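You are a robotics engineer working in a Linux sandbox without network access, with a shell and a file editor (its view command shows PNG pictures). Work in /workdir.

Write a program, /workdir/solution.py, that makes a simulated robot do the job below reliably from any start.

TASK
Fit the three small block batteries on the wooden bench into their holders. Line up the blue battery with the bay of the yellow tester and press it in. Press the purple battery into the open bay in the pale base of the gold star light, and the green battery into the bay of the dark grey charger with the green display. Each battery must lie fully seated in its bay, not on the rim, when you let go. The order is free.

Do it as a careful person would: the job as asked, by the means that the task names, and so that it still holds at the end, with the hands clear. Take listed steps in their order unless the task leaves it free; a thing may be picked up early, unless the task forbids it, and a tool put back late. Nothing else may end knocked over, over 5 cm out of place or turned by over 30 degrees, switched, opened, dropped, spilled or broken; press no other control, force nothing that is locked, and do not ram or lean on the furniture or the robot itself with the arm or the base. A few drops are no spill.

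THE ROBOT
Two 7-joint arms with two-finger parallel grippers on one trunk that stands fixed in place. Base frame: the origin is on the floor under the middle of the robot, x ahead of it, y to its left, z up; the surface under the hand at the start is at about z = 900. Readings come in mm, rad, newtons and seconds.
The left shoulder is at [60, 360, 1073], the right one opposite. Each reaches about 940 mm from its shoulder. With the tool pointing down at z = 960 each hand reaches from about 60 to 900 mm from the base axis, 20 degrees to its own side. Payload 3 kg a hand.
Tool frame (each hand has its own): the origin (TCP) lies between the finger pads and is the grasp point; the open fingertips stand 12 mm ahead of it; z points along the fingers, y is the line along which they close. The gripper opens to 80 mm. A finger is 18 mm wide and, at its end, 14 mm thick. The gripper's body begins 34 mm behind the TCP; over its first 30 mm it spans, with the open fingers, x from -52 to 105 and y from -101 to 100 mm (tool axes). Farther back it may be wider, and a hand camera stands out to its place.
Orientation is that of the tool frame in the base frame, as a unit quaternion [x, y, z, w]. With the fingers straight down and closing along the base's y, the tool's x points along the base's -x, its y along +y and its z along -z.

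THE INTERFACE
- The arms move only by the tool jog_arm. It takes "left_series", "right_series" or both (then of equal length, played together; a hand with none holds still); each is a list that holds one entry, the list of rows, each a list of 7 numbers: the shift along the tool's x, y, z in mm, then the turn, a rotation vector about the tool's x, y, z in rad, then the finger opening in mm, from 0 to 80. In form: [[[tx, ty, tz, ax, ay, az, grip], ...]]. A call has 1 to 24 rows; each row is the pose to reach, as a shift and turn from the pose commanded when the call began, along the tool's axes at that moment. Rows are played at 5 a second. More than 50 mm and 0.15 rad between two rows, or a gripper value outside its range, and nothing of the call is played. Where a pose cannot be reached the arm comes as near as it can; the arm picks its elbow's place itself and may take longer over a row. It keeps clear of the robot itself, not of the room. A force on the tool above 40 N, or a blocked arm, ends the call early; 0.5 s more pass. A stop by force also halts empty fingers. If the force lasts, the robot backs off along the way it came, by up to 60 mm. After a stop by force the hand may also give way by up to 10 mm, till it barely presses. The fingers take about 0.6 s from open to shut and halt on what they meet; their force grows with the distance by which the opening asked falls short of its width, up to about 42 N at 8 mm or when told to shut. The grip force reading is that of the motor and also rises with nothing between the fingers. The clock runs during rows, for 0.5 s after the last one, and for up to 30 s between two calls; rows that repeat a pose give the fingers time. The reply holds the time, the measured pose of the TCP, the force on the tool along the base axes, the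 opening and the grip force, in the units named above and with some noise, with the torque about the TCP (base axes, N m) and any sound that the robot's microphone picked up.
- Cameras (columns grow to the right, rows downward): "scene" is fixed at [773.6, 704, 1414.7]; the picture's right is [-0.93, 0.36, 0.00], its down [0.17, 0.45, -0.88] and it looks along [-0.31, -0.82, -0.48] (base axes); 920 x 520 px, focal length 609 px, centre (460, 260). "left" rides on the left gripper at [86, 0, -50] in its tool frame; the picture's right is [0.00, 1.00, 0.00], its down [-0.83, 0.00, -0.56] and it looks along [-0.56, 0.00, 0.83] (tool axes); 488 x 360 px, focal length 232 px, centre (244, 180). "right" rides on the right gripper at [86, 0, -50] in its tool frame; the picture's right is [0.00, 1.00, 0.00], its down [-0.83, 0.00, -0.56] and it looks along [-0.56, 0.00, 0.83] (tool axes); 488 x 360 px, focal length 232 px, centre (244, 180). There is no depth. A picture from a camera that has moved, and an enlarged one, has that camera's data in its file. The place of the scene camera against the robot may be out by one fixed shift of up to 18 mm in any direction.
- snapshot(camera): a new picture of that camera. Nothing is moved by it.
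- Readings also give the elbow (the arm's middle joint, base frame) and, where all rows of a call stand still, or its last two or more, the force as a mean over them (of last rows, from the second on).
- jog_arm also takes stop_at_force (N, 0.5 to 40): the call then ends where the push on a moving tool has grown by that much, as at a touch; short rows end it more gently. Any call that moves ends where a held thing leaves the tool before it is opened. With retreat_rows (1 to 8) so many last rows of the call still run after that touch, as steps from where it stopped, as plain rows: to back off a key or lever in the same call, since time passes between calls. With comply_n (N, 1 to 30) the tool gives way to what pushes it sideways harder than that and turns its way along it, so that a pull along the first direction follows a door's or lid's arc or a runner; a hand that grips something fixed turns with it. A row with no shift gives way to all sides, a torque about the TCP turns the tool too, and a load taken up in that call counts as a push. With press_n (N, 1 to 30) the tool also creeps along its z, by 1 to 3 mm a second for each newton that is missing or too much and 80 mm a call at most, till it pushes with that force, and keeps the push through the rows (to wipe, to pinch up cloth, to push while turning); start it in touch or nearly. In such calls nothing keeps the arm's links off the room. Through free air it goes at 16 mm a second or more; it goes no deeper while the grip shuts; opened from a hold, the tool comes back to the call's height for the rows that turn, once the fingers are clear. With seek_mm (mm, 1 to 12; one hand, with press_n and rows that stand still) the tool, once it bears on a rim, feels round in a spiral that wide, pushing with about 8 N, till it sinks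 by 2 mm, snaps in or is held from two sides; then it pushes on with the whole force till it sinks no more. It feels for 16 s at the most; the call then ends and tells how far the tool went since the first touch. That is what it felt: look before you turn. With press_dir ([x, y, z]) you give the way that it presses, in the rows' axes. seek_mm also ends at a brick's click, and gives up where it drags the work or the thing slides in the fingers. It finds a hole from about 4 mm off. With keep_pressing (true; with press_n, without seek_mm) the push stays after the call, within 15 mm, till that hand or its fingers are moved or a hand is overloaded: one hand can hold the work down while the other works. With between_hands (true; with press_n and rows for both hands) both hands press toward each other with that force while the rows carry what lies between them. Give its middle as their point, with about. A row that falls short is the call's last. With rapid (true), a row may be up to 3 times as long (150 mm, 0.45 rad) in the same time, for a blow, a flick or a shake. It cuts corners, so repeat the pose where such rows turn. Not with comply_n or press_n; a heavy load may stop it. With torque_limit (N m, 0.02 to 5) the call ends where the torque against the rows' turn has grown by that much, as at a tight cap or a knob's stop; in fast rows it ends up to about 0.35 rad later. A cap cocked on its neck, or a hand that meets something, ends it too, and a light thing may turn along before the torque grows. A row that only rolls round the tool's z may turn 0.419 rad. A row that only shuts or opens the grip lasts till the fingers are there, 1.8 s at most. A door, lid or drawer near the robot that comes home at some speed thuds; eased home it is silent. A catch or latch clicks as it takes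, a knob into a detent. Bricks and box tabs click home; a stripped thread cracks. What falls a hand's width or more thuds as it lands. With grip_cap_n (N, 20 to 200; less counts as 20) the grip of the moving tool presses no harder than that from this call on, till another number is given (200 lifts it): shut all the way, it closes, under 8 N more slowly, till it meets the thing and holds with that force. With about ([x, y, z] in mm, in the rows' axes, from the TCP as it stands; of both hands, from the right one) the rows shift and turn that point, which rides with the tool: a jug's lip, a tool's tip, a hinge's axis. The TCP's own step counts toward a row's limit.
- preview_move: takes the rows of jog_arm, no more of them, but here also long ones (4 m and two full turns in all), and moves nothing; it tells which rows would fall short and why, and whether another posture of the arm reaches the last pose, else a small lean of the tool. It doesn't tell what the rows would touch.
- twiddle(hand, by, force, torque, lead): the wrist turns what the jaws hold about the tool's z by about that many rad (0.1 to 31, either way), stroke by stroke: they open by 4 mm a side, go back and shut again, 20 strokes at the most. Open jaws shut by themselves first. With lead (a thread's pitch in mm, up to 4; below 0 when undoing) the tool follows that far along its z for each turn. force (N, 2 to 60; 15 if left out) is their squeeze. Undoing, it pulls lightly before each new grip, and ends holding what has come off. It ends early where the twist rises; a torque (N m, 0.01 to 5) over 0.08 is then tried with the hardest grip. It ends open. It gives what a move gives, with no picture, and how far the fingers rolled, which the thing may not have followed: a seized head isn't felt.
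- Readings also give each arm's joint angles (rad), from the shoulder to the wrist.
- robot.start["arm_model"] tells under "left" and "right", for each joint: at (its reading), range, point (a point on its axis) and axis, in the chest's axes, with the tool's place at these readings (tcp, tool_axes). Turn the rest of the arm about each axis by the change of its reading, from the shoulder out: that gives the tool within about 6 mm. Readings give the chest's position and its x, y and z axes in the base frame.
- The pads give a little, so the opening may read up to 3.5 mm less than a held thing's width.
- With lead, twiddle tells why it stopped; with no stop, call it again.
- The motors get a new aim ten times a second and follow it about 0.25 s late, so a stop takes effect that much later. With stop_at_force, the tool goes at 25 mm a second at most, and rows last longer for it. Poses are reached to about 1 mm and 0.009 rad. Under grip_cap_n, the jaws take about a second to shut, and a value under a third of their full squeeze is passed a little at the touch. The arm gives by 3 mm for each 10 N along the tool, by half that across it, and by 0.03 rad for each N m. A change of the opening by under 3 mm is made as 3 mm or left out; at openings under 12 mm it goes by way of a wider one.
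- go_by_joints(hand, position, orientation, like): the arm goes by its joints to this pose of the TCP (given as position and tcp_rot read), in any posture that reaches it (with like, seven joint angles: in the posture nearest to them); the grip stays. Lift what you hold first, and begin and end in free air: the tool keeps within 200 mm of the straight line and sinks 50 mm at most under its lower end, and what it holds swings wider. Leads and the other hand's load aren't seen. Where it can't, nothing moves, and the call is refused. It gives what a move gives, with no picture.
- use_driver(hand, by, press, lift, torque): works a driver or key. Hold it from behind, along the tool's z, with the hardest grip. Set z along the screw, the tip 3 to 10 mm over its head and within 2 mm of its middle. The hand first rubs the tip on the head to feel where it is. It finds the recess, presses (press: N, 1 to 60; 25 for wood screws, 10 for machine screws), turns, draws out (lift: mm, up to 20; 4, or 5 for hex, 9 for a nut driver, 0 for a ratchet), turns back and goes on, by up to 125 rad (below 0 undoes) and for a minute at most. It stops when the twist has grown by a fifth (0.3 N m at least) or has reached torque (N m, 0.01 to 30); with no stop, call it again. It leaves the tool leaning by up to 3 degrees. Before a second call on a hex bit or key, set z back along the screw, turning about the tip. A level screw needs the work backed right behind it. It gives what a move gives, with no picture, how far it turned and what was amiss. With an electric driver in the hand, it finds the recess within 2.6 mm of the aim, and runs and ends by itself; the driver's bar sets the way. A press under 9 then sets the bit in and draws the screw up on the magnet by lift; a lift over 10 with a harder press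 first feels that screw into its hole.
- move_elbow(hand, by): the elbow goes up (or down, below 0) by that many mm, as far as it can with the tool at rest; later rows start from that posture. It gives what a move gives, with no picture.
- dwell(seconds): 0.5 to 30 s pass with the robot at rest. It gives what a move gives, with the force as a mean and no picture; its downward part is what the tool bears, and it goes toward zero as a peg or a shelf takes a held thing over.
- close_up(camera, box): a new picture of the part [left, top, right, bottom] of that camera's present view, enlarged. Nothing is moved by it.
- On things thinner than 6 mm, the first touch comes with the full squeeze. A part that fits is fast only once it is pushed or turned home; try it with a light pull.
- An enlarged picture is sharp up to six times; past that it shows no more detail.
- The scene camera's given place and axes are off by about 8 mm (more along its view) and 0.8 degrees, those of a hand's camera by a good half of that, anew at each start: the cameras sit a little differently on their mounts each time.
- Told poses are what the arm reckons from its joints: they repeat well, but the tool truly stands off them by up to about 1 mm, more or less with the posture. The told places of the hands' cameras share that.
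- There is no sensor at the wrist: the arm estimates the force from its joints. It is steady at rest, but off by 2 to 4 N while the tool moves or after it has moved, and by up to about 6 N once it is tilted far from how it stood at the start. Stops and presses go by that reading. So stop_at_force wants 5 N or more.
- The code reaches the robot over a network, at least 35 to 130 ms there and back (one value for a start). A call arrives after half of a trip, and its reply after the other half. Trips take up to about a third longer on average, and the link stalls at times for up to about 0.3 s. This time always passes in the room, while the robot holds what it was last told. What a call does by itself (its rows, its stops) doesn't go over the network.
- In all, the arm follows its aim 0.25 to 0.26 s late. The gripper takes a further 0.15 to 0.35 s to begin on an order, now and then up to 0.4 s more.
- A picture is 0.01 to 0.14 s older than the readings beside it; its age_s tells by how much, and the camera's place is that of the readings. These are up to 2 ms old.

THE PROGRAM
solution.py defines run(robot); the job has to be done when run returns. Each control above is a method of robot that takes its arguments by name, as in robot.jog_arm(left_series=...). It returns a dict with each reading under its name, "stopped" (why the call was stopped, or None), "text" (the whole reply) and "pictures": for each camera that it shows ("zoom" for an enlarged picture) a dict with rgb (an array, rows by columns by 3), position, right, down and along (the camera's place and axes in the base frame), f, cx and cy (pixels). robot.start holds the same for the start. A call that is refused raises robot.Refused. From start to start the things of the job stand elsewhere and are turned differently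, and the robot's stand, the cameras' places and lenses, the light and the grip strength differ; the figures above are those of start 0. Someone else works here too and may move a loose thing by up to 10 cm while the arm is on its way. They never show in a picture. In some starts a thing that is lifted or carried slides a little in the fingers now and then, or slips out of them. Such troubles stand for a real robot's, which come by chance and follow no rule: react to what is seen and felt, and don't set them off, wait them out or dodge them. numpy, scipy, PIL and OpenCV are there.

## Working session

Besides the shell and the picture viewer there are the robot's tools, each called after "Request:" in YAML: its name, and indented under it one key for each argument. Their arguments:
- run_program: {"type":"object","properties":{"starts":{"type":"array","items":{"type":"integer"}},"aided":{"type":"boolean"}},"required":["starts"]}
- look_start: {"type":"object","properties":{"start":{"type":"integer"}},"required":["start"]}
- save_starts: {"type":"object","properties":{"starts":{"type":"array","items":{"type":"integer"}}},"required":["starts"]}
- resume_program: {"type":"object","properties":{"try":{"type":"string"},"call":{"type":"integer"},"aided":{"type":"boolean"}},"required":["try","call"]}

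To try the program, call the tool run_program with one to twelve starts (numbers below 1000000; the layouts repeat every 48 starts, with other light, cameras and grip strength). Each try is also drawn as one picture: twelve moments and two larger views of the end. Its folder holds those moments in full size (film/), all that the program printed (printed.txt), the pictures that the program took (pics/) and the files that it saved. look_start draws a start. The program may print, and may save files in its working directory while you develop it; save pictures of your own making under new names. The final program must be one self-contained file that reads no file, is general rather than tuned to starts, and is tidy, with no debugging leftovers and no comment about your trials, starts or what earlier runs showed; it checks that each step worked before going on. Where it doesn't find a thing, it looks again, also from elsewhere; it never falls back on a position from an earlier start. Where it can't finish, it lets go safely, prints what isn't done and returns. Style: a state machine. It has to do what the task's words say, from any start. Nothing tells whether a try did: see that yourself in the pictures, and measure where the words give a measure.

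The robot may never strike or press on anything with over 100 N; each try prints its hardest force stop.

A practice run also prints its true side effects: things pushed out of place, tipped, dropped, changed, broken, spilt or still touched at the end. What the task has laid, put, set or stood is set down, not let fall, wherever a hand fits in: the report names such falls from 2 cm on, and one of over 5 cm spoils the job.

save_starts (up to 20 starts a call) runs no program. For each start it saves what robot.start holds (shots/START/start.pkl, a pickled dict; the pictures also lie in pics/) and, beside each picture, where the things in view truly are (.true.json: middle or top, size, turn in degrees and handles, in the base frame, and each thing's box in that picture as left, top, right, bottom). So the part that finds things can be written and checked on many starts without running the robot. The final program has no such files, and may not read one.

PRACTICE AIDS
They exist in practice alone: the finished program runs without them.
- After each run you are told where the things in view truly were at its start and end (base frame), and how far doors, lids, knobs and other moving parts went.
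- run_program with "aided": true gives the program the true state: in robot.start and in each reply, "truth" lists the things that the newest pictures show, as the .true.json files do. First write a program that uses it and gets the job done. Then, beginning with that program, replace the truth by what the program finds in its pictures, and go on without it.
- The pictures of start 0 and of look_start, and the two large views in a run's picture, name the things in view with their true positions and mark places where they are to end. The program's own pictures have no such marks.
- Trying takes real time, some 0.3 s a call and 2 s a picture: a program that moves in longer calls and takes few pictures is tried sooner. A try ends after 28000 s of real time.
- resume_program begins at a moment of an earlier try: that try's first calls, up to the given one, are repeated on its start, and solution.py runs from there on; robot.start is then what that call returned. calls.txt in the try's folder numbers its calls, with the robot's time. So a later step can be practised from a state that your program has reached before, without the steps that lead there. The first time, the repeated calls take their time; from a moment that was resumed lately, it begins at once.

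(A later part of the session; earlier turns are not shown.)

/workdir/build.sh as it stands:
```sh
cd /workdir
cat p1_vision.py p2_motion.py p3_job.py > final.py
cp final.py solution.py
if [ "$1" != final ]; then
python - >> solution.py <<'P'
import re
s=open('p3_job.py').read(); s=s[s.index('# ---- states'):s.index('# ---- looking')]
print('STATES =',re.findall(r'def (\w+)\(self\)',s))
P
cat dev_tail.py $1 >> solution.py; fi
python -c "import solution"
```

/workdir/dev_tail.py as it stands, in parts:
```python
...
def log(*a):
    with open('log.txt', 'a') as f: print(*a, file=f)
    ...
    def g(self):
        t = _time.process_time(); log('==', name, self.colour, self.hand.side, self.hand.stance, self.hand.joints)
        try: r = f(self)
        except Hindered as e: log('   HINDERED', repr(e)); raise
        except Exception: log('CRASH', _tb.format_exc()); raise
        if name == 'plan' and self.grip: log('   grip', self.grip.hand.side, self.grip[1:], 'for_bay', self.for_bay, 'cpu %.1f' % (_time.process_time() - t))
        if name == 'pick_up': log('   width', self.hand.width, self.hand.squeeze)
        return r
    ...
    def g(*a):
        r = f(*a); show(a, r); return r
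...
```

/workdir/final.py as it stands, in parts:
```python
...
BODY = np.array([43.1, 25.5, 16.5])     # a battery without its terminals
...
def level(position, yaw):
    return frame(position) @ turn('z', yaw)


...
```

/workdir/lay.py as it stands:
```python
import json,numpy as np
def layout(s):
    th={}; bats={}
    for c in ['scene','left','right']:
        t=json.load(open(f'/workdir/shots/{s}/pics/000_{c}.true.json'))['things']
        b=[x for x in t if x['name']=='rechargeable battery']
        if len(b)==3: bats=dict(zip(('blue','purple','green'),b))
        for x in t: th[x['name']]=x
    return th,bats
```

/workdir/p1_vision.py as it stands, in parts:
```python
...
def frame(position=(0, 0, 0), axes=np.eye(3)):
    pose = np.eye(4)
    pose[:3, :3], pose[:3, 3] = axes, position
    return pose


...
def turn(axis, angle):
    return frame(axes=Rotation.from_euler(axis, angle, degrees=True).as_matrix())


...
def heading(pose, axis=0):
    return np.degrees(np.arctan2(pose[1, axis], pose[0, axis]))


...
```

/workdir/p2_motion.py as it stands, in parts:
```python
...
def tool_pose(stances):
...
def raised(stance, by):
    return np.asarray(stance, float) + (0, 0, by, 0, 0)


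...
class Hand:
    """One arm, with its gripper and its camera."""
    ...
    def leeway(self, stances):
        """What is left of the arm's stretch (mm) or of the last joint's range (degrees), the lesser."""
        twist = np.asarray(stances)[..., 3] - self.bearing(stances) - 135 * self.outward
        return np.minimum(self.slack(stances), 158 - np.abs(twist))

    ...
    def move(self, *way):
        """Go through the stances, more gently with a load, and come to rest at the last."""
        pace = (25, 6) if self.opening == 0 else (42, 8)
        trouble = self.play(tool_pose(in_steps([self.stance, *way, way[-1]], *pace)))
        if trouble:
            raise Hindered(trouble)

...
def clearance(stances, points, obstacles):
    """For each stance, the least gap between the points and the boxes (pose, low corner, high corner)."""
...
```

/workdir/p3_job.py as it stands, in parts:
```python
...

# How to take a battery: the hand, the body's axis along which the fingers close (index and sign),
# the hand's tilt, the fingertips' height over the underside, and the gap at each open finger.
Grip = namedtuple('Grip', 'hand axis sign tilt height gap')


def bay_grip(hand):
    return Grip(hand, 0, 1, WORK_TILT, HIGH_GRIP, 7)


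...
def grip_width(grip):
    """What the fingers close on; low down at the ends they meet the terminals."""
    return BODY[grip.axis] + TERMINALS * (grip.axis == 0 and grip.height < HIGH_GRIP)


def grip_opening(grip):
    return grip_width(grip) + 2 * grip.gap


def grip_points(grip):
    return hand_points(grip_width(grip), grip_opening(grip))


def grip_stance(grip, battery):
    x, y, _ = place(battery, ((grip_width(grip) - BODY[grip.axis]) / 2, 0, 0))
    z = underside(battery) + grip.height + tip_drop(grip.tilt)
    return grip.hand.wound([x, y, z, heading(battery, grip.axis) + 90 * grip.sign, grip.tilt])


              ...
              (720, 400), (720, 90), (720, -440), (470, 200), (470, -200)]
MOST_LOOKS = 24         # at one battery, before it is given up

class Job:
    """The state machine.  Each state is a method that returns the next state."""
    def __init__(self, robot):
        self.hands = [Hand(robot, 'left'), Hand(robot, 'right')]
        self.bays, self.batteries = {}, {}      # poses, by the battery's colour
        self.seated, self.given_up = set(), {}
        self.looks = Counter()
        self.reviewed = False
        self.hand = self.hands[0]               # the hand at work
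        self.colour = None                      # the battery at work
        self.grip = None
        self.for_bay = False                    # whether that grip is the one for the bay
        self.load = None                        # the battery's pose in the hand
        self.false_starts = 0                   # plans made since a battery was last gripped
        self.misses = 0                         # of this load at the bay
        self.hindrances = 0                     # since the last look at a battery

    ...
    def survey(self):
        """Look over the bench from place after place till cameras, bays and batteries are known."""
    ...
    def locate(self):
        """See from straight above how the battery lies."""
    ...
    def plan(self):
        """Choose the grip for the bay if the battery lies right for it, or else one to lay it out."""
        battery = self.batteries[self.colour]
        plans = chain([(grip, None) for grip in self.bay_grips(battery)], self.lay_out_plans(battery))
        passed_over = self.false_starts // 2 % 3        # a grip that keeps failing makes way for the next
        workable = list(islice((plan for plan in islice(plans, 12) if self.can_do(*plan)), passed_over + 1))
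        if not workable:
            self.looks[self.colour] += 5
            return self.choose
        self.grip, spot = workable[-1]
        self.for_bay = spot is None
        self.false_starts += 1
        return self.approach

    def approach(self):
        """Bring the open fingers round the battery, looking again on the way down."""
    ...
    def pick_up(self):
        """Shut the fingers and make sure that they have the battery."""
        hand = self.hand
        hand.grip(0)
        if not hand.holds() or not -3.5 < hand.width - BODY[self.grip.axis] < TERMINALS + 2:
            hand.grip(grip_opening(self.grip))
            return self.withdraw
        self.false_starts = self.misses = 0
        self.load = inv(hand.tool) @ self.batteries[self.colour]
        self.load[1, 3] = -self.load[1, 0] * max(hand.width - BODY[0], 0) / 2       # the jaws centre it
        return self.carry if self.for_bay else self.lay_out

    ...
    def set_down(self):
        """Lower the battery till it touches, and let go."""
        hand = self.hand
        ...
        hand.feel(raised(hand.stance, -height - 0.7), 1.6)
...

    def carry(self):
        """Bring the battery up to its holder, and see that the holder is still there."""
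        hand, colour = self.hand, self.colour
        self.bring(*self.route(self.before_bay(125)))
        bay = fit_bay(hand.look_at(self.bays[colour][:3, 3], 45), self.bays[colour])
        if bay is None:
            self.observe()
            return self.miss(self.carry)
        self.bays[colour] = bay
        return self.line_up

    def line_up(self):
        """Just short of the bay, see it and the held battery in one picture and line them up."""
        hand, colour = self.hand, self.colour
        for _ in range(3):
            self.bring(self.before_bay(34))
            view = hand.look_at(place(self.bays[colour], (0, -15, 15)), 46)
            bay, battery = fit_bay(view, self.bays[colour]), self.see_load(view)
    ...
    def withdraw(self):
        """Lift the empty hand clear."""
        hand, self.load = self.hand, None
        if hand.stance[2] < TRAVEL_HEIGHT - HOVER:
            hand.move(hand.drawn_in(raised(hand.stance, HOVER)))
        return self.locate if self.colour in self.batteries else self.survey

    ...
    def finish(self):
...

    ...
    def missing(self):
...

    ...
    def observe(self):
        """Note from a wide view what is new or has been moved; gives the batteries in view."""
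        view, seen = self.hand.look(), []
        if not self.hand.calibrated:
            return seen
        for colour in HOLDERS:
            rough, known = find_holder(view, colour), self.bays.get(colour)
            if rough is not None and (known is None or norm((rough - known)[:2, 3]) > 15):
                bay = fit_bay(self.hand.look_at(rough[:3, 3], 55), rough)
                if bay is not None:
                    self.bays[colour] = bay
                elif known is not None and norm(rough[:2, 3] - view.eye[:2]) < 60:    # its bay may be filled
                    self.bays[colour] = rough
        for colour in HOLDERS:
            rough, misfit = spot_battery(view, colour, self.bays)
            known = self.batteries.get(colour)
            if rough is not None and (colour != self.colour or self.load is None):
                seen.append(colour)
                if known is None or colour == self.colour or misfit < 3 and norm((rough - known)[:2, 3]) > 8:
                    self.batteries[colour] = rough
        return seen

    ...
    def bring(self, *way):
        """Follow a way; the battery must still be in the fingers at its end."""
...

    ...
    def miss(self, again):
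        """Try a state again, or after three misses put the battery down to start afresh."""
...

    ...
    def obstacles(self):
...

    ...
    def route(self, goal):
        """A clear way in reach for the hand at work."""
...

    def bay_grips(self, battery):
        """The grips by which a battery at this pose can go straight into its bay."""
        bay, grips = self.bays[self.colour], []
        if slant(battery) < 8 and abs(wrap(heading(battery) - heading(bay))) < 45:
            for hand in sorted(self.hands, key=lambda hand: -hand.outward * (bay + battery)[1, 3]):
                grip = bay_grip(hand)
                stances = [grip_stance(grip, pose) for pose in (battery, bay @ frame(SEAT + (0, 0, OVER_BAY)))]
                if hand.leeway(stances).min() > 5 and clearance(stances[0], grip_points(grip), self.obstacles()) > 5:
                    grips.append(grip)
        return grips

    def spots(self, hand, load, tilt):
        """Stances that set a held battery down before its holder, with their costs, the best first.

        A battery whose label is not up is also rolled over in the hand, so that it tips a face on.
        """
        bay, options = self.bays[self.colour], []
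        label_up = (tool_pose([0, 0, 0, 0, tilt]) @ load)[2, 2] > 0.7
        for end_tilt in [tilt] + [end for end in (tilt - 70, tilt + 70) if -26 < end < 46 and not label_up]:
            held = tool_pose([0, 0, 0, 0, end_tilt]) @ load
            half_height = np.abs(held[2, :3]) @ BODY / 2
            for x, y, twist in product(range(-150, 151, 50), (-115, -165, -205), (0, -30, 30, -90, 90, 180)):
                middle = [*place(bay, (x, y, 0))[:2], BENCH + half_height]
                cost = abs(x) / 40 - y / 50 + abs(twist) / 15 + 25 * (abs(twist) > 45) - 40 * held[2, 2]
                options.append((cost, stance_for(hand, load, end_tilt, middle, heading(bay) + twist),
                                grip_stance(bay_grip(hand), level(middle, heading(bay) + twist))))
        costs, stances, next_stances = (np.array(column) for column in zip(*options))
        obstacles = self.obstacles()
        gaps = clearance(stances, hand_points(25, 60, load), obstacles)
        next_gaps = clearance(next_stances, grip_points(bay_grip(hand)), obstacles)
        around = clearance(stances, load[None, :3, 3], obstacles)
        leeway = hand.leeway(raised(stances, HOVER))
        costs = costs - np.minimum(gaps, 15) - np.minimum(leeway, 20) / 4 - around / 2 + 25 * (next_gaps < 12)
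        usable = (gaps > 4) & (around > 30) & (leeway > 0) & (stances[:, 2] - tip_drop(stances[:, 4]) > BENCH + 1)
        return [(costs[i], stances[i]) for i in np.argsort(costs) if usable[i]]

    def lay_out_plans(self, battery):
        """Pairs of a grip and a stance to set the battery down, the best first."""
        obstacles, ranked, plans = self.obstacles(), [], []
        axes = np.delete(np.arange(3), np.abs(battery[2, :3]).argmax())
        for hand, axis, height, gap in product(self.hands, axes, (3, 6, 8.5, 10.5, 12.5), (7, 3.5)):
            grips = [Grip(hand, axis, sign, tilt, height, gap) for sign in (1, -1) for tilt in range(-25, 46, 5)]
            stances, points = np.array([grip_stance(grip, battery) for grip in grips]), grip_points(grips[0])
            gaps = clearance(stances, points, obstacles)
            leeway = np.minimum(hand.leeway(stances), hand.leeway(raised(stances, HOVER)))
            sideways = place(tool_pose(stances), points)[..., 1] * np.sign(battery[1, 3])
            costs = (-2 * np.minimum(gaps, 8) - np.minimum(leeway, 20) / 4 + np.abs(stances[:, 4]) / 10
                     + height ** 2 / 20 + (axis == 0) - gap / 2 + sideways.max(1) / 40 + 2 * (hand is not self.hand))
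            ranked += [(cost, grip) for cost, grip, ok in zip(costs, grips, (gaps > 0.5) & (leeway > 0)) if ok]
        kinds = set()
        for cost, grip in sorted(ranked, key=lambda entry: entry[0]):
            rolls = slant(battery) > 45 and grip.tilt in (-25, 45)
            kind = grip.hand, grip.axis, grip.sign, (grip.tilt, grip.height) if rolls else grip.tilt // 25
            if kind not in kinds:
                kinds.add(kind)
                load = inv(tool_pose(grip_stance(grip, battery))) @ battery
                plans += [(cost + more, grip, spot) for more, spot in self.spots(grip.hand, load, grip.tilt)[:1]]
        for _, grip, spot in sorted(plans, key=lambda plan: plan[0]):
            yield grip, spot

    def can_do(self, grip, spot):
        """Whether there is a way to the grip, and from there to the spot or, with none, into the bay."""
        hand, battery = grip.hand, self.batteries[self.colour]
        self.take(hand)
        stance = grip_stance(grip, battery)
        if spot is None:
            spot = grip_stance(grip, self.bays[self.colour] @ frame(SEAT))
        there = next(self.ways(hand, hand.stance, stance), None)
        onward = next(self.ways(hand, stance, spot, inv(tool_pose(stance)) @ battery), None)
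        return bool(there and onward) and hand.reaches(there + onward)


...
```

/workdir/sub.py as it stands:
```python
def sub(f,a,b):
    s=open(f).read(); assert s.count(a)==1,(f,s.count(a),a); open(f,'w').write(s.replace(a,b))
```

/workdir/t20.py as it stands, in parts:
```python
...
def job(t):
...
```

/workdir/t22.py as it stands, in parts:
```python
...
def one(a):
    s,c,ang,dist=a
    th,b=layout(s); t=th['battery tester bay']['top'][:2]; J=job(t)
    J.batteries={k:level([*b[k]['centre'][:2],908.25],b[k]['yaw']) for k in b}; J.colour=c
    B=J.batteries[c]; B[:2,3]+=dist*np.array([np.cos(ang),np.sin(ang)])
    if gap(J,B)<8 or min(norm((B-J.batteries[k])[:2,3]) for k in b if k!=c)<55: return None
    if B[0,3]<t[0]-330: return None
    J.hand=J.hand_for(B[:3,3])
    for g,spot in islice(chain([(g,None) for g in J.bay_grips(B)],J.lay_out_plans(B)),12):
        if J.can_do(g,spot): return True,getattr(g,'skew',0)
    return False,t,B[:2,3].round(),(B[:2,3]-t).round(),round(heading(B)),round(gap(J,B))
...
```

```bash
cd /workdir && cp p3_job.py p3_job.bak && python - <<'E'
from sub import sub
f='p3_job.py'
sub(f,'''# How to take a battery: the hand, the body's axis along which the fingers close (index and sign),
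# the hand's tilt, the fingertips' height over the underside, and the gap at each open finger.
Grip = namedtuple('Grip', 'hand axis sign tilt height gap')
''','''# How to take a battery: the hand, the body's axis along which the fingers close (index and sign),
# the hand's tilt, the fingertips' height over the underside, the gap at each open finger, and the
# angle by which the closing fingers turn the battery.
Grip = namedtuple('Grip', 'hand axis sign tilt height gap skew')
''')
sub(f,"HIGH_GRIP, 7)","HIGH_GRIP, 7, 0)")
sub(f,"    return grip_width(grip) + 2 * grip.gap\n","    return grip_width(grip) + 2 * grip.gap + abs(grip.skew) / 1.5\n")
sub(f,'''def grip_stance(grip, battery):
''','''def as_gripped(grip, battery):
    return frame(battery[:3, 3], turn('z', grip.skew)[:3, :3] @ battery[:3, :3])


def grip_stance(grip, battery):
''')
sub(f,"heading(battery, grip.axis) + 90 * grip.sign, grip.tilt])","heading(battery, grip.axis) + 90 * grip.sign + grip.skew, grip.tilt])")
sub(f,"self.load = inv(hand.tool) @ self.batteries[self.colour]","self.load = inv(hand.tool) @ as_gripped(self.grip, self.batteries[self.colour])")
sub(f,"load = inv(tool_pose(grip_stance(grip, battery))) @ battery","load = inv(tool_pose(grip_stance(grip, battery))) @ as_gripped(grip, battery)")
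sub(f,"inv(tool_pose(stance)) @ battery), None)","inv(tool_pose(stance)) @ as_gripped(grip, battery)), None)")
sub(f,"def lay_out_plans(self, battery):","def lay_out_plans(self, battery, skew):")
sub(f,"Grip(hand, axis, sign, tilt, height, gap) for","Grip(hand, axis, sign, tilt, height, gap, skew) for")
sub(f,'''        battery = self.batteries[self.colour]
        plans = chain([(grip, None) for grip in self.bay_grips(battery)], self.lay_out_plans(battery))
        passed_over = self.false_starts // 2 % 3        # a grip that keeps failing makes way for the next
        workable = list(islice((plan for plan in islice(plans, 12) if self.can_do(*plan)), passed_over + 1))
''','''        passed_over = self.false_starts // 2 % 3        # a grip that keeps failing makes way for the next
        workable = list(islice((plan for plan in self.plans() if self.can_do(*plan)), passed_over + 1))
''')
sub(f,'''    def bay_grips(self, battery):''','''    def plans(self):
        """Grips for the battery at work, the best first, each with the spot to lay it out or None."""
        battery = self.batteries[self.colour]
        for grip in self.bay_grips(battery):
            yield grip, None
        for skew in (0, 15, -15, 30, -30):
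            yield from islice(self.lay_out_plans(battery, skew), 8)

    def bay_grips(self, battery):''')
sub('t22.py',"islice(chain([(g,None) for g in J.bay_grips(B)],J.lay_out_plans(B)),12)","J.plans()")
sub('p1_vision.py',"chain, ","")
E
sh build.sh;  time OMP_NUM_THREADS=1 python t22.py
```

```text
1728 249
[853.0, 250.0] [909. -61.] [  56. -311.] -70 31
[853.0, 250.0] [ 890. -120.] [  37. -370.] -70 31
[853.0, 200.0] [903.  64.] [  50. -136.] -38 20
[853.0, 200.0] [775. 438.] [-78. 238.] -62 159
[853.0, 250.0] [ 930. -139.] [  77. -389.] -26 18
[853.0, 250.0] [943. -62.] [  90. -312.] -26 53
[903.0, 200.0] [956.  35.] [  53. -165.] 178 10
[903.0, 200.0] [973. 124.] [ 70. -76.] 178 14
[903.0, 200.0] [975.  63.] [  72. -137.] 178 29
[903.0, 200.0] [966. 106.] [ 63. -94.] 178 30
[903.0, 200.0] [966.  98.] [  63. -102.] 178 38
[853.0, 250.0] [771. 486.] [-82. 236.] -157 164
[853.0, 250.0] [955. -49.] [ 102. -299.] 69 65
[853.0, 250.0] [ 902. -129.] [  49. -379.] 69 26
[853.0, 250.0] [ 906. -143.] [  53. -393.] 69 12
[853.0, 250.0] [ 915. -132.] [  62. -382.] 69 23
[853.0, 250.0] [955. 137.] [ 102. -113.] 123 48
[853.0, 250.0] [938. 115.] [  85. -135.] 123 43
18 86 skewed 7
real	0m55.683s
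user	1m44.586s
sys	0m3.338s
```

```bash
cd /workdir && cat > t23.py <<'E'
from t20 import *
for t,p,yaw in (((853,250),(938,87),121),((853,250),(955,137),123),((853,250),(938,115),123),((853,250),(909,-61),-70),((853,200),(903,64),-38),((853,250),(890,-120),-70),((853,250),(902,-129),69)):
    J=job(t); B=level([*p,908.25],yaw); J.batteries={'blue':B}; J.colour='blue'; best=[]
    ob=J.obstacles()
    for hand,axis,height,skew in product(J.hands,(0,1),(3,8.5,12.5),(0,15,-15,30,-30,45,-45)):
        grips=[Grip(hand,axis,s,tl,height,3.5,skew) for s in(1,-1) for tl in range(-25,51,5)]
        st=np.array([grip_stance(g,B) for g in grips]); gaps=clearance(st,grip_points(grips[0]),ob); lee=hand.leeway(st)
        best+=[(round(min(a,b+0.5),1),round(a,1),round(b,1),g.hand.side,g[1:],round(s[3])) for a,b,g,s in zip(gaps,lee,grips,st)]
    best.sort(reverse=True); print(p,yaw,[(J.can_do(*x),x[0][1:]) for x in islice(J.plans(),2)]); 
    for b in best[:2]: print('    ',*b)
E
python t23.py 2>&1 | sed 's/np.int64//g;s/np.float64//g'
```

```text
(938, 87) 121 []
     -3.7 -3.7 -0.4 left (0, -1, 50, 12.5, 3.5, -30) 1
     -4.5 -4.5 0.7 left (0, -1, 50, 8.5, 3.5, -30) 1
(955, 137) 123 []
     1.8 6.0 1.3 left (0, -1, 50, 8.5, 3.5, -45) -12
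     1.1 5.7 0.6 left (0, -1, 50, 3, 3.5, -45) -12
(938, 115) 123 []
     -0.0 0.4 -0.5 left (1, 1, 40, 12.5, 3.5, 45) -12
     -0.0 0.4 -0.5 left (0, -1, 40, 12.5, 3.5, -45) -12
(909, -61) -70 []
     -0.6 0.4 -1.1 right (0, 1, 40, 12.5, 3.5, -30) -10
     -3.4 -3.4 15.4 right (0, 1, 45, 12.5, 3.5, -15) 5
(903, 64) -38 [(False, ((1), -1, 35, 10.5, 7, 0)), (True, ((1), -1, 35, 10.5, 3.5, 15))]
     6.6 6.6 7.1 left (1, -1, 35, 12.5, 3.5, 30) -8
     3.2 3.2 4.1 left (1, -1, 35, 12.5, 3.5, 0) -38
(890, -120) -70 []
     -0.3 -0.3 8.0 right (1, -1, 50, 12.5, 3.5, 30) -40
     -0.3 -0.3 7.8 right (1, -1, 50, 8.5, 3.5, 30) -40
(902, -129) 69 []
     -13.1 -13.1 6.8 right (0, -1, 50, 8.5, 3.5, -15) -36
     -13.1 -13.1 6.5 right (0, -1, 50, 3, 3.5, -15) -36
```

```bash
cd /workdir && cat > x_roll.py <<'E'

def roll(J, colour, axis):
    J.colour = colour
    while J.locate().__name__ != 'plan': pass
    battery = J.batteries[colour]
    if axis == 0: axis = 0 if abs(battery[2, 0]) < 0.5 else 1
    for hand, sign in product(sorted(J.hands, key=lambda h: -h.outward * battery[1, 3]), (1, -1)):
        grip = Grip(hand, axis, sign, 45, 6, 7, 0)
        st = grip_stance(grip, battery); end = raised(st, 25); end[4] = -25
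        if hand.leeway([st, end]).min() > 10 and clearance(np.array([st, end]), grip_points(grip), J.obstacles()).min() > 5 and J.can_do(grip, end):
            J.grip, J.for_bay = grip, False
            if J.approach().__name__ != 'pick_up': J.withdraw(); return
            if J.pick_up().__name__ != 'lay_out': J.withdraw(); return
            hand.move(raised(st, 25), end); J.set_down(); J.withdraw(); return
    log('XX no roll', colour)

def run(robot):
    J = Job(robot); J.survey()
    for colour, axes in (('blue', [0]), ('green', [0, 0]), ('purple', [1])):
        for axis in axes:
            try: roll(J, colour, axis)
            except Hindered as e: log('XX', e); J.load = None; J.hand.grip(70); J.withdraw()
    J.finish()
    log('XX ================ fresh')
    K = Job(robot); K.hands = J.hands; K.hand = K.hands[0]
    K.run()
E
sh build.sh x_roll.py; python - <<'E'
from lay import layout
for s in range(48):
    th,b=layout(s); t=th['battery tester bay']['top'][:2]
    if max(b[c]['centre'][0] for c in b)<t[0]-175: print(s,t,[b[c]['centre'][:2] for c in b])
E
```

```text
2 [853.0, 150.0] [[587.0, 89.0], [578.0, -441.0], [592.0, -34.0]]
3 [903.0, 200.0] [[698.0, 292.0], [665.0, -449.0], [646.0, -194.0]]
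5 [853.0, 150.0] [[649.0, 292.0], [533.0, -251.0], [676.0, 9.0]]
6 [853.0, 150.0] [[609.0, 209.0], [677.0, -326.0], [663.0, -114.0]]
9 [853.0, 200.0] [[573.0, 57.0], [558.0, -173.0], [665.0, 105.0]]
17 [853.0, 200.0] [[581.0, -27.0], [612.0, -249.0], [594.0, -123.0]]
20 [903.0, 200.0] [[628.0, 204.0], [664.0, -119.0], [698.0, 40.0]]
21 [803.0, 150.0] [[568.0, 241.0], [494.0, -211.0], [517.0, -49.0]]
26 [803.0, 150.0] [[626.0, 272.0], [552.0, -409.0], [550.0, -54.0]]
30 [853.0, 250.0] [[641.0, 186.0], [535.0, -92.0], [565.0, 103.0]]
34 [853.0, 150.0] [[661.0, -111.0], [631.0, -296.0], [606.0, -181.0]]
35 [803.0, 150.0] [[565.0, 81.0], [605.0, -371.0], [524.0, 8.0]]
40 [903.0, 150.0] [[643.0, 60.0], [625.0, -114.0], [691.0, 130.0]]
47 [853.0, 150.0] [[599.0, 243.0], [617.0, -455.0], [549.0, 70.0]]
```

Request:
run_program:
  starts: [3,6]

```text
start 3: the program ran to its end; ended at 1286 s after 570 calls; force stops 0; side effects: none; picture: runs/021_start3/film.png
truly, at the start (base frame, mm): rechargeable battery middle [698.0, 292.0, 908.0], turned -3.0 degrees; battery tester bay top [903.0, 200.0, 930.0], turned -90.0 degrees; rechargeable battery middle [665.0, -449.0, 908.0], turned 95.0 degrees; star light battery bay top [893.0, -295.0, 922.0], turned -90.0 degrees; rechargeable battery middle [646.0, -194.0, 908.0], turned -9.0 degrees; battery charger bay top [880.0, -10.0, 932.0], turned -90.0 degrees; battery tester test key middle [812.0, 200.0, 931.0], slid to -0.0 (shut 0.0, open 2.0)
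truly, at the end (base frame, mm): rechargeable battery middle [904.0, 198.0, 939.0], turned -90.0 degrees; battery tester bay top [903.0, 199.0, 930.0], turned -91.0 degrees; rechargeable battery middle [894.0, -296.0, 931.0], turned -90.0 degrees; star light battery bay top [893.0, -295.0, 922.0], turned -90.0 degrees; rechargeable battery middle [881.0, -12.0, 941.0], turned -89.0 degrees; battery charger bay top [881.0, -11.0, 932.0], turned -91.0 degrees; bubble mix beaker middle [668.0, 600.0, 970.0], turned 180.0 degrees
truly, parts that move: battery tester test key slides from 0 (shut) to 2 (open) mm: -0 at the start, -0 to -0 on the way, -0 at the end; hire bench first drawer slides from 0 (shut) to 320 (open) mm: 0 at the start, 0 to 0 on the way, 0 at the end; bubble machine power switch slides from 0 (shut) to 2 (open) mm: -0 at the start, -0 to -0 on the way, -0 at the end; bubble wand wheel turns from 0 (shut) to 360 (open) degrees: 0 at the start, 0 to 0 on the way, 0 at the end; star light battery lid turns from 0 (shut) to 85 (open) degrees: 85 at the start, 85 to 85 on the way, 85 at the end; star marquee light power switch slides from 0 (shut) to 2 (open) mm: -0 at the start, -0 to -0 on the way, -0 at the end; hire bench second drawer slides from 0 (shut) to 320 (open) mm: 0 at the start, 0 to 0 on the way, 0 at the end; mirror ball globe turns from 0 (shut) to 360 (open) degrees: -0 at the start, -0 to -0 on the way, -0 at the end

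start 6: the program ran to its end; ended at 747 s after 347 calls; force stops 0; side effects: none; picture: runs/021_start6/film.png
truly, at the start (base frame, mm): rechargeable battery middle [609.0, 209.0, 908.0], turned -14.0 degrees; battery tester bay top [853.0, 150.0, 930.0], turned -90.0 degrees; rechargeable battery middle [677.0, -326.0, 908.0], turned -158.0 degrees; star light battery bay top [843.0, -345.0, 922.0], turned -90.0 degrees; rechargeable battery middle [663.0, -114.0, 908.0], turned 92.0 degrees; battery charger bay top [830.0, -60.0, 932.0], turned -90.0 degrees; battery tester test key middle [762.0, 150.0, 931.0], slid to -0.0 (shut 0.0, open 2.0); battery tester middle [808.0, 150.0, 921.0], turned -90.0 degrees; bubble wand wheel middle [873.0, 470.0, 1060.0], turned to 0.0 degrees (shut 0.0, open 360.0); bubble machine power switch middle [938.0, 410.0, 1103.0], slid to -0.0 (shut 0.0, open 2.0); battery charger middle [810.0, -60.0, 922.0], turned -90.0 degrees; bubble mix beaker middle [618.0, 550.0, 970.0], turned 180.0 degrees
truly, at the end (base frame, mm): rechargeable battery middle [854.0, 148.0, 939.0], turned -90.0 degrees; battery tester bay top [853.0, 149.0, 930.0], turned -91.0 degrees; rechargeable battery middle [844.0, -346.0, 931.0], turned -90.0 degrees; star light battery bay top [843.0, -345.0, 922.0], turned -90.0 degrees; rechargeable battery middle [831.0, -61.0, 941.0], turned -91.0 degrees; battery charger bay top [830.0, -61.0, 932.0], turned -91.0 degrees; bubble mix beaker middle [618.0, 550.0, 970.0], turned 180.0 degrees
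truly, parts that move: battery tester test key slides from 0 (shut) to 2 (open) mm: -0 at the start, -0 to -0 on the way, -0 at the end; bubble wand wheel turns from 0 (shut) to 360 (open) degrees: 0 at the start, 0 to 0 on the way, 0 at the end; bubble machine power switch slides from 0 (shut) to 2 (open) mm: -0 at the start, -0 to -0 on the way, -0 at the end; hire bench first drawer slides from 0 (shut) to 320 (open) mm: 0 at the start, 0 to 0 on the way, 0 at the end; star light battery lid turns from 0 (shut) to 85 (open) degrees: 85 at the start, 85 to 85 on the way, 85 at the end; star marquee light power switch slides from 0 (shut) to 2 (open) mm: -0 at the start, -0 to -0 on the way, -0 at the end; hire bench second drawer slides from 0 (shut) to 320 (open) mm: 0 at the start, 0 to 0 on the way, 0 at the end
```

```bash
cd /workdir && python sm.py 'runs/020_*' 1500; grep -h -A3 'XX\|CRASH' runs/020_*/log.txt | cut -c1-120 | head -30
```

```text
grep: runs/020_*/log.txt: No such file or directory
```

```bash
cd /workdir && ls runs | tail -4 && python sm.py 'runs/021_*' 1500; grep -h 'XX\|CRASH' runs/021_*/log.txt | cut -c1-120 | head
```

```text
018_start203
019_start231
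021_start3
021_start6
021_start3 SURVEY |BLUE L A G set w |GREEN L A G (stop) w L A G set w |PURPLE L A G set w fin SURVEY |BLUE LAY L P A G lay (stop) <('stopped in row 9 (left hand): the held th> REC w LAY LAY { L P A bat? w }* L P A G lay (stop) <('stopped in row 19 (left hand): the held t> REC w LAY FIT |GREEN L P A G lay set (stop) w LAY { L P A bat? w }* LAY L P A G lay (stop) <('stopped in row 1 (right hand): the held t> REC w L P A G lay (stop) <('stopped in row 6 (right hand): the held t> REC w LAY FIT |PURPLE L P A bat? w LAY FIT |rev fin u1
021_start6 SURVEY |BLUE L A G set w |GREEN L L A G set (stop) w L A G set (stop) w |PURPLE L A G set (stop) w fin SURVEY |BLUE LAY LAY FIT |GREEN LAY LAY L LAY LAY FIT |PURPLE LAY FIT |rev fin u3
XX stopped in row 5 (right hand): the held thing left the tool; the commanded pose is now the measured one
XX ================ fresh
XX ================ fresh
```

```bash
cd /workdir && for s in 3 6; do echo == $s; awk '/fresh/{f=1} f' runs/021_start$s/log.txt | grep -A1 '^== \(locate\|plan\)' | grep -v '^--\|^==' | cut -c1-75 | sed 's/np.int64//' | head -48; done
```

```text
== 3
   bat [696.3 299.  913.4] yaw -2.6 sl 89.9 h 135.4 
   grip left ((0), 1, 45, 8.5, 7, 0) for_bay False cpu 6.8
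   bat [697.7 296.2 908.5] yaw 91.8 sl 0.4 h 135.4 
   grip left ((0), 1, -25, 3, 7, 0) for_bay False cpu 6.5
   bat [702.  266.  908.8] yaw 87.5 sl 0.4 h 135.4 
   grip left ((1), 1, -25, 3, 7, 0) for_bay False cpu 5.6
   bat [736.3 276.3 908.1] yaw 90.3 sl 0.2 h 136.4 
   grip left ((1), -1, -25, 3, 7, 0) for_bay False cpu 6.2
   bat [698.9 141.5 921.6] yaw -15.1 sl 90.1 h 135.1 
   grip left ((1), -1, -25, 10.5, 7, 0) for_bay False cpu 7.1
   bat [698.6 141.6 921.9] yaw 1.9 sl 90.0 h 135.4 
   grip left ((1), -1, -25, 10.5, 7, 0) for_bay False cpu 8.0
   bat [699.  141.8 921.7] yaw 177.2 sl 90.0 h 135.3 
   grip left ((1), -1, -25, 12.5, 7, 0) for_bay False cpu 8.2
   bat [698.9 141.7 921.7] yaw -166.0 sl 90.0 h 135.7 
   grip left ((1), -1, -25, 12.5, 7, 0) for_bay False cpu 7.8
   bat [698.7 141.5 922.1] yaw -14.3 sl 90.1 h 135.5 
   grip left ((1), 1, 45, 12.5, 7, 0) for_bay False cpu 8.0
   bat [697.1 255.1 908.9] yaw 105.6 sl 0.3 h 135.5 
   grip left ((0), 1, 0, 3, 7, 0) for_bay False cpu 1.1
   bat [698.8 200.9 908.8] yaw 90.4 sl 0.2 h 135.2 
   grip left (0, 1, 42, 11.9, 7, 0) for_bay True cpu 0.0
   bat [ 647.9 -192.9  913.1] yaw 169.9 sl 90.2 h 135.1 
   grip right ((0), 1, 45, 8.5, 7, 0) for_bay False cpu 8.1
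   bat [ 687.7 -108.4  908.6] yaw 90.0 sl 0.7 h 135.0 
   UNTWIST right [-2.3  0.7  2.5  2.3 -0.4  1.5  0.4] [-0.2 -0.5  0.1  2.3 
   bat [715.  -14.7 921.2] yaw -48.2 sl 90.1 h 136.3 
   grip left ((1), -1, -25, 10.5, 7, 0) for_bay False cpu 6.0
   bat [715.1 -14.8 921.5] yaw 8.3 sl 89.9 h 136.1 
   grip left ((1), -1, -25, 10.5, 7, 0) for_bay False cpu 6.0
   bat [715.  -14.7 921.6] yaw 10.7 sl 89.9 h 135.1 
   grip left ((1), -1, -25, 12.5, 7, 0) for_bay False cpu 6.3
   bat [714.8 -14.9 921.4] yaw 5.4 sl 90.0 h 135.9 
   grip left ((1), -1, -25, 12.5, 7, 0) for_bay False cpu 6.3
   bat [715.  -14.9 921.4] yaw 19.3 sl 89.9 h 136.1 
   grip right ((2), 1, 0, 3, 7, 0) for_bay False cpu 5.8
   bat [715.4  -9.5 922.3] yaw 95.6 sl 89.8 h 134.9 
   grip right ((1), -1, -25, 8.5, 7, 0) for_bay False cpu 7.6
   bat [721.8   8.8 908.9] yaw 61.7 sl 1.0 h 135.2 
   grip right ((0), 1, 0, 3, 7, 0) for_bay False cpu 1.8
   bat [716.7  -9.1 908.2] yaw 5.2 sl 0.4 h 135.8 
   grip right ((1), -1, 0, 3, 7, 0) for_bay False cpu 1.8
   bat [715.2  -9.5 908. ] yaw 89.9 sl 0.1 h 136.2 
   grip right (0, 1, 42, 11.9, 7, 0) for_bay True cpu 0.1
   bat [ 667.1 -448.3  921.7] yaw 143.8 sl 89.7 h 136.6 
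   grip right ((1), 1, -25, 10.5, 7, 0) for_bay False cpu 6.9
   bat [ 665.2 -448.2  922.8] yaw 5.6 sl 90.0 h 134.5 
   grip right ((1), 1, -25, 8.5, 7, 0) for_bay False cpu 6.7
== 6
   bat [604.8 206.7 912.9] yaw 166.9 sl 90.1 h 135.4 
   grip left ((0), 1, 45, 8.5, 7, 0) for_bay False cpu 10.1
   bat [645.1  49.9 908.1] yaw 91.9 sl 0.2 h 136.4 
   grip left ((0), 1, 0, 3, 7, 0) for_bay False cpu 1.5
   UNTWIST left [-2.3  0.7  2.5  2.3 -0.4  1.5  0.3] [-0.2 -0.5  0.1  2.3  
   grip left (0, 1, 42, 11.9, 7, 0) for_bay True cpu 0.0
   bat [ 660.  -112.3  908.9] yaw 93.9 sl 0.2 h 134.6 
   grip right ((1), 1, -25, 3, 7, 0) for_bay False cpu 8.2
   bat [623.4 -80.5 908. ] yaw 90.3 sl 0.3 h 135.7 
   UNTWIST right [ 1.9  0.9 -2.3  2.2  0.6  1.6 -0.6] [ 0.  -0.5 -0.   2.3 
   bat [662.6 -30.4 908.9] yaw 90.5 sl 0.2 h 134.7 
   grip right ((0), 1, -25, 3, 7, 0) for_bay False cpu 6.8
   bat [657.3 -54.8 913.5] yaw 90.1 sl 90.0 h 134.9 
   grip right ((0), 1, -25, 12.5, 7, 0) for_bay False cpu 7.0
   bat [660.9 -55.1 909.1] yaw 90.5 sl 0.2 h 135.0 
   grip right (0, 1, 42, 11.9, 7, 0) for_bay True cpu 0.0
   bat [ 713.7 -309.2  909.9] yaw 21.4 sl 0.1 h 133.6 
   grip right ((0), -1, 0, 3, 7, 0) for_bay False cpu 1.3
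   bat [ 730.1 -343.9  910.1] yaw 89.8 sl 0.2 h 134.5 
   grip right (0, 1, 42, 11.9, 7, 0) for_bay True cpu 0.0
```

```bash
cd /workdir && python - <<'E'
from sub import sub
f='p3_job.py'
sub(f,'''            half_height = np.abs(held[2, :3]) @ BODY / 2
''','''            half_height = np.abs(held[2, :3]) @ BODY / 2
            awkward = 30 * abs(held[2, 0]) - 40 * held[2, 2]        # on end is bad, label up is good
''')
sub(f,"25 * (abs(twist) > 45) - 40 * held[2, 2]","25 * (abs(twist) > 45) + awkward")
sub(f,"MOST_LOOKS = 24 ","MOST_LOOKS = 30 ")
E
cat > x_skew.py <<'E'

def plans(self):
    battery = self.batteries[self.colour]
    for grip in self.bay_grips(battery):
        if self.looks[self.colour] > 2: yield grip, None
    for skew in ({'blue': 30, 'green': -30, 'purple': 15}[self.colour], 0):
        yield from islice(self.lay_out_plans(battery, skew if self.looks[self.colour] < 3 else 0), 8)
Job.plans = plans
_carry = Job.carry; _seen = set()
def carry(self):
    if self.colour not in _seen:
        _seen.add(self.colour)
        self.bays[self.colour] = frame({'blue': (-60, 75, 0), 'green': (-70, -65, 0), 'purple': (-40, 85, 0)}[self.colour]) @ self.bays[self.colour]
        log('XX shifted')
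    return _carry(self)
Job.carry = carry
E
sh build.sh x_skew.py
```

```text
(no output)
```

Request:
run_program:
  starts: [2,40]

```text
start 2: the program ran to its end; ended at 95 s after 781 calls; force stops 0; side effects: none; picture: runs/022_start2/film.png
truly, at the start (base frame, mm): rechargeable battery middle [587.0, 89.0, 908.0], turned 57.0 degrees; battery tester bay top [853.0, 150.0, 930.0], turned -90.0 degrees; rechargeable battery middle [578.0, -441.0, 908.0], turned 134.0 degrees; star light battery bay top [843.0, -345.0, 922.0], turned -90.0 degrees; rechargeable battery middle [592.0, -34.0, 908.0], turned -66.0 degrees; battery charger bay top [830.0, -60.0, 932.0], turned -90.0 degrees; battery tester test key middle [762.0, 150.0, 931.0], slid to -0.0 (shut 0.0, open 2.0); battery tester middle [808.0, 150.0, 921.0], turned -90.0 degrees; battery charger middle [810.0, -60.0, 922.0], turned -90.0 degrees; bubble wand wheel middle [873.0, 470.0, 1060.0], turned to 0.0 degrees (shut 0.0, open 360.0); hire bench first drawer middle [701.0, 342.0, 797.0], slid to 0.0 (shut 0.0, open 320.0)
truly, at the end (base frame, mm): rechargeable battery middle [587.0, 89.0, 908.0], turned 57.0 degrees; battery tester bay top [853.0, 150.0, 930.0], turned -90.0 degrees; rechargeable battery middle [578.0, -441.0, 908.0], turned 134.0 degrees; star light battery bay top [843.0, -345.0, 922.0], turned -90.0 degrees; rechargeable battery middle [592.0, -34.0, 908.0], turned -66.0 degrees; battery charger bay top [830.0, -60.0, 932.0], turned -90.0 degrees; battery tester test key middle [762.0, 150.0, 931.0], slid to -0.0 (shut 0.0, open 2.0); battery tester middle [808.0, 150.0, 921.0], turned -90.0 degrees; battery charger middle [810.0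, -60.0, 922.0], turned -90.0 degrees; hire bench first drawer middle [701.0, 342.0, 797.0], slid to 0.0 (shut 0.0, open 320.0); hire bench second drawer middle [701.0, -193.0, 797.0], slid to 0.0 (shut 0.0, open 320.0)
truly, parts that move: battery tester test key slides from 0 (shut) to 2 (open) mm: -0 at the start, -0 to -0 on the way, -0 at the end; bubble wand wheel turns from 0 (shut) to 360 (open) degrees: 0 at the start, 0 to 0 on the way, 0 at the end; hire bench first drawer slides from 0 (shut) to 320 (open) mm: 0 at the start, 0 to 0 on the way, 0 at the end; star light battery lid turns from 0 (shut) to 85 (open) degrees: 85 at the start, 85 to 85 on the way, 85 at the end; star marquee light power switch slides from 0 (shut) to 2 (open) mm: -0 at the start, -0 to -0 on the way, -0 at the end; hire bench second drawer slides from 0 (shut) to 320 (open) mm: 0 at the start, 0 to 0 on the way, 0 at the end
Not done: the blue battery is not seated in the yellow tester; every try to grip and fit it failed.
Not done: the green battery is not seated in the charger; every try to grip and fit it failed.
Not done: the purple battery is not seated in the star light; every try to grip and fit it failed.

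start 40: the program ran to its end; ended at 4863 s after 3018 calls; force stops 0; side effects: none; picture: runs/022_start40/film.png
truly, at the start (base frame, mm): rechargeable battery middle [643.0, 60.0, 908.0], turned 36.0 degrees; battery tester bay top [903.0, 150.0, 930.0], turned -90.0 degrees; rechargeable battery middle [625.0, -114.0, 908.0], turned -78.0 degrees; star light battery bay top [893.0, -345.0, 922.0], turned -90.0 degrees; rechargeable battery middle [691.0, 130.0, 908.0], turned 99.0 degrees; battery charger bay top [880.0, -60.0, 932.0], turned -90.0 degrees; battery tester test key middle [812.0, 150.0, 931.0], slid to -0.0 (shut 0.0, open 2.0); star marquee light middle [928.0, -380.0, 1075.0], turned -90.0 degrees; bubble mix beaker middle [668.0, 550.0, 970.0], turned 180.0 degrees; star marquee light power switch middle [883.0, -440.0, 923.0], slid to -0.0 (shut 0.0, open 2.0); star light battery lid middle [930.0, -345.0, 954.0], turned to 85.0 degrees (shut 0.0, open 85.0); battery tester middle [858.0, 150.0, 921.0], turned -90.0 degrees
truly, at the end (base frame, mm): rechargeable battery middle [637.0, 224.0, 908.0], turned -90.0 degrees; battery tester bay top [903.0, 150.0, 930.0], turned -90.0 degrees; rechargeable battery middle [736.0, -261.0, 908.0], turned -90.0 degrees; star light battery bay top [893.0, -345.0, 922.0], turned -90.0 degrees; rechargeable battery middle [694.0, -25.0, 908.0], turned -90.0 degrees; battery charger bay top [880.0, -60.0, 932.0], turned -90.0 degrees; bubble mix beaker middle [668.0, 550.0, 970.0], turned 180.0 degrees
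truly, parts that move: battery tester test key slides from 0 (shut) to 2 (open) mm: -0 at the start, -0 to -0 on the way, -0 at the end; star marquee light power switch slides from 0 (shut) to 2 (open) mm: -0 at the start, -0 to -0 on the way, -0 at the end; star light battery lid turns from 0 (shut) to 85 (open) degrees: 85 at the start, 85 to 85 on the way, 85 at the end; bubble wand wheel turns from 0 (shut) to 360 (open) degrees: 0 at the start, 0 to 0 on the way, 0 at the end; bubble machine power switch slides from 0 (shut) to 2 (open) mm: -0 at the start, -0 to -0 on the way, -0 at the end; hire bench first drawer slides from 0 (shut) to 320 (open) mm: 0 at the start, 0 to 0 on the way, 0 at the end; hire bench second drawer slides from 0 (shut) to 320 (open) mm: 0 at the start, 0 to 0 on the way, 0 at the end
Not done: the blue battery is not seated in the yellow tester; every try to grip and fit it failed.
Not done: the green battery is not seated in the charger; every try to grip and fit it failed.
Not done: the purple battery is not seated in the star light; every try to grip and fit it failed.
```

```bash
cd /workdir && ls runs | tail -2; python sm.py 'runs/022_*' 1000; grep -h 'CRASH\|  grip\|width' runs/022_*/log.txt | grep -v STOP | cut -c1-60 | sed 's/np.int64//' | paste - - | head -30
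```

```text
022_start2
022_start40
022_start2 SURVEY |BLUE L P A <(Refused('81.1 is not a number from 0 to 80> { REC w L <NoWay()> }* REC w L |GREEN L <('the hand did not get to its resting place> REC w L <('the hand did not get to its resting place> REC w L <('the hand did not get to its resting place> REC w L <('the hand did not get to its resting place> REC w L <('the hand did not get to its resting place> REC w L <('the hand did not get to its resting place> REC w L <('the hand did not get to its resting place> REC w L <('the hand did not get to its resting place> REC w L <('the hand did not get to its resting place> REC w L <('the hand did not get to its resting place> REC w L <('the hand did not get to its resting place> REC w L <('the hand did not get to its resting place> REC w L <('the hand did not get to its resting place> REC w L <('the hand did not get to its resting place> REC w L <('the hand did not get to its resting place> REC w L <('the hand did not get to its resting place> REC w L <('the hand did not get to its 
022_start40 SURVEY |BLUE LAY LAY L P A G { C bay? }* lay set w L P A G { C bay? }* lay set w L P A G { C bay? }* lay set w L P A G { C bay? }* lay set w L P A G { C bay? }* lay set w L P A G { C bay? }* lay set w L P A G { C bay? }* lay set w L P A G { C bay? }* lay set w L P A G { C bay? }* lay set w L P A G { C bay? }* lay set w L P A G { C bay? }* lay set w L P A G { C bay? }* lay set w L P A G { C bay? }* lay set w L P A G { C bay? }* lay set w L P A G { C bay? }* lay set w L P A G { C bay? }* lay set w L P A G { C bay? }* lay set w L P A G { C bay? }* lay set w L P A G { C bay? }* lay set w L P A G { C bay? }* lay set w L P A G { C bay? }* lay set w L P A G { C bay? }* lay set w L P A G { C bay? }* lay set w L P A G { C bay? }* lay set w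 L P A G { C bay? }* lay set w L P A G { C bay? }* lay set w L P A G { C bay? }* lay set w L P A G { C bay? }* lay set w L |GREEN LAY L bay? P A G lay set w L P A G { C bay? }* lay set w L P A G { C bay? }* lay set w L P A G { C bay? }* lay set w L P A G { C b
   grip left ((0), 1, 0, 3, 7, 30) for_bay False cpu	   grip left ((1), 1, 0, 3, 7, 30) for_bay False cpu
   width 25.6 21.7	   grip left ((1), 1, 0, 3, 7, 30) for_bay False cpu
   width 25.6 21.6	   grip left (0, 1, 42, 11.9, 7, 0) for_bay True cpu 0.0
   width 43.3 21.8	   grip left (0, 1, 42, 11.9, 7, 0) for_bay True cpu 0.1
   width 43.3 21.9	   grip left (0, 1, 42, 11.9, 7, 0) for_bay True cpu 0.1
   width 43.3 22.3	   grip left (0, 1, 42, 11.9, 7, 0) for_bay True cpu 0.1
   width 43.3 22.2	   grip left (0, 1, 42, 11.9, 7, 0) for_bay True cpu 0.1
   width 43.3 22.3	   grip left (0, 1, 42, 11.9, 7, 0) for_bay True cpu 0.1
   width 43.3 22.0	   grip left (0, 1, 42, 11.9, 7, 0) for_bay True cpu 0.1
   width 43.3 22.4	   grip left (0, 1, 42, 11.9, 7, 0) for_bay True cpu 0.1
   width 43.3 21.9	   grip left (0, 1, 42, 11.9, 7, 0) for_bay True cpu 0.1
   width 43.3 21.7	   grip left (0, 1, 42, 11.9, 7, 0) for_bay True cpu 0.1
   width 43.3 21.7	   grip left (0, 1, 42, 11.9, 7, 0) for_bay True cpu 0.1
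   width 43.3 21.8	   grip left (0, 1, 42, 11.9, 7, 0) for_bay True cpu 0.1
   width 43.3 22.0	   grip left (0, 1, 42, 11.9, 7, 0) for_bay True cpu 0.1
   width 43.3 22.0	   grip left (0, 1, 42, 11.9, 7, 0) for_bay True cpu 0.1
   width 43.3 21.9	   grip left (0, 1, 42, 11.9, 7, 0) for_bay True cpu 0.1
   width 43.3 22.0	   grip left (0, 1, 42, 11.9, 7, 0) for_bay True cpu 0.1
   width 43.3 22.0	   grip left (0, 1, 42, 11.9, 7, 0) for_bay True cpu 0.1
   width 43.3 22.0	   grip left (0, 1, 42, 11.9, 7, 0) for_bay True cpu 0.1
   width 43.3 21.5	   grip left (0, 1, 42, 11.9, 7, 0) for_bay True cpu 0.1
   width 43.3 21.8	   grip left (0, 1, 42, 11.9, 7, 0) for_bay True cpu 0.1
   width 43.3 21.7	   grip left (0, 1, 42, 11.9, 7, 0) for_bay True cpu 0.1
   width 43.3 22.2	   grip left (0, 1, 42, 11.9, 7, 0) for_bay True cpu 0.1
   width 43.3 21.7	   grip left (0, 1, 42, 11.9, 7, 0) for_bay True cpu 0.1
   width 43.3 22.1	   grip left (0, 1, 42, 11.9, 7, 0) for_bay True cpu 0.1
   width 43.3 22.9	   grip left (0, 1, 42, 11.9, 7, 0) for_bay True cpu 0.1
   width 43.3 21.8	   grip left (0, 1, 42, 11.9, 7, 0) for_bay True cpu 0.1
   width 43.3 21.2	   grip left (0, 1, 42, 11.9, 7, 0) for_bay True cpu 0.1
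   width 43.3 21.9	   grip left (0, 1, 42, 11.9, 7, 0) for_bay True cpu 0.1
```

```bash
cd /workdir && python - <<'E'
from sub import sub
f='p3_job.py'
sub(f,"    return grip_width(grip) + 2 * grip.gap + abs(grip.skew) / 1.5\n","    return min(grip_width(grip) + 2 * grip.gap + abs(grip.skew) / 1.5, 80)\n")
sub(f,'''        self.load = None                        # the battery's pose in the hand
''','''        self.load = None                        # the battery's pose in the hand
        self.origin = None                      # the stance in which it was gripped
''')
sub(f,'''        self.false_starts = self.misses = 0
''','''        self.false_starts, self.misses, self.origin = 0, 0, hand.stance
''')
sub(f,'''        if bay is None:
            self.observe()
            return self.miss(self.carry)
        self.bays[colour] = bay
        return self.line_up
''','''        if bay is None:
            return self.put_back
        self.bays[colour] = bay
        return self.line_up

    def put_back(self):
        """The holder is not where it was: return the battery to its place, and search anew."""
        self.bring(*self.route(raised(self.origin, 12)))
        self.set_down()
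        del self.bays[self.colour]
        return self.withdraw
''')
sub(f,"        return self.locate if self.colour in self.batteries else self.survey","        return self.survey if self.missing() or self.colour is None else self.locate")
sub(f,"            if rough is not None and (colour != self.colour or self.load is None):","            if rough is not None:")
E
sed -i 's/^print(d.split.*$/&/' sm.py; sh build.sh x_skew.py
```

```text
(no output)
```

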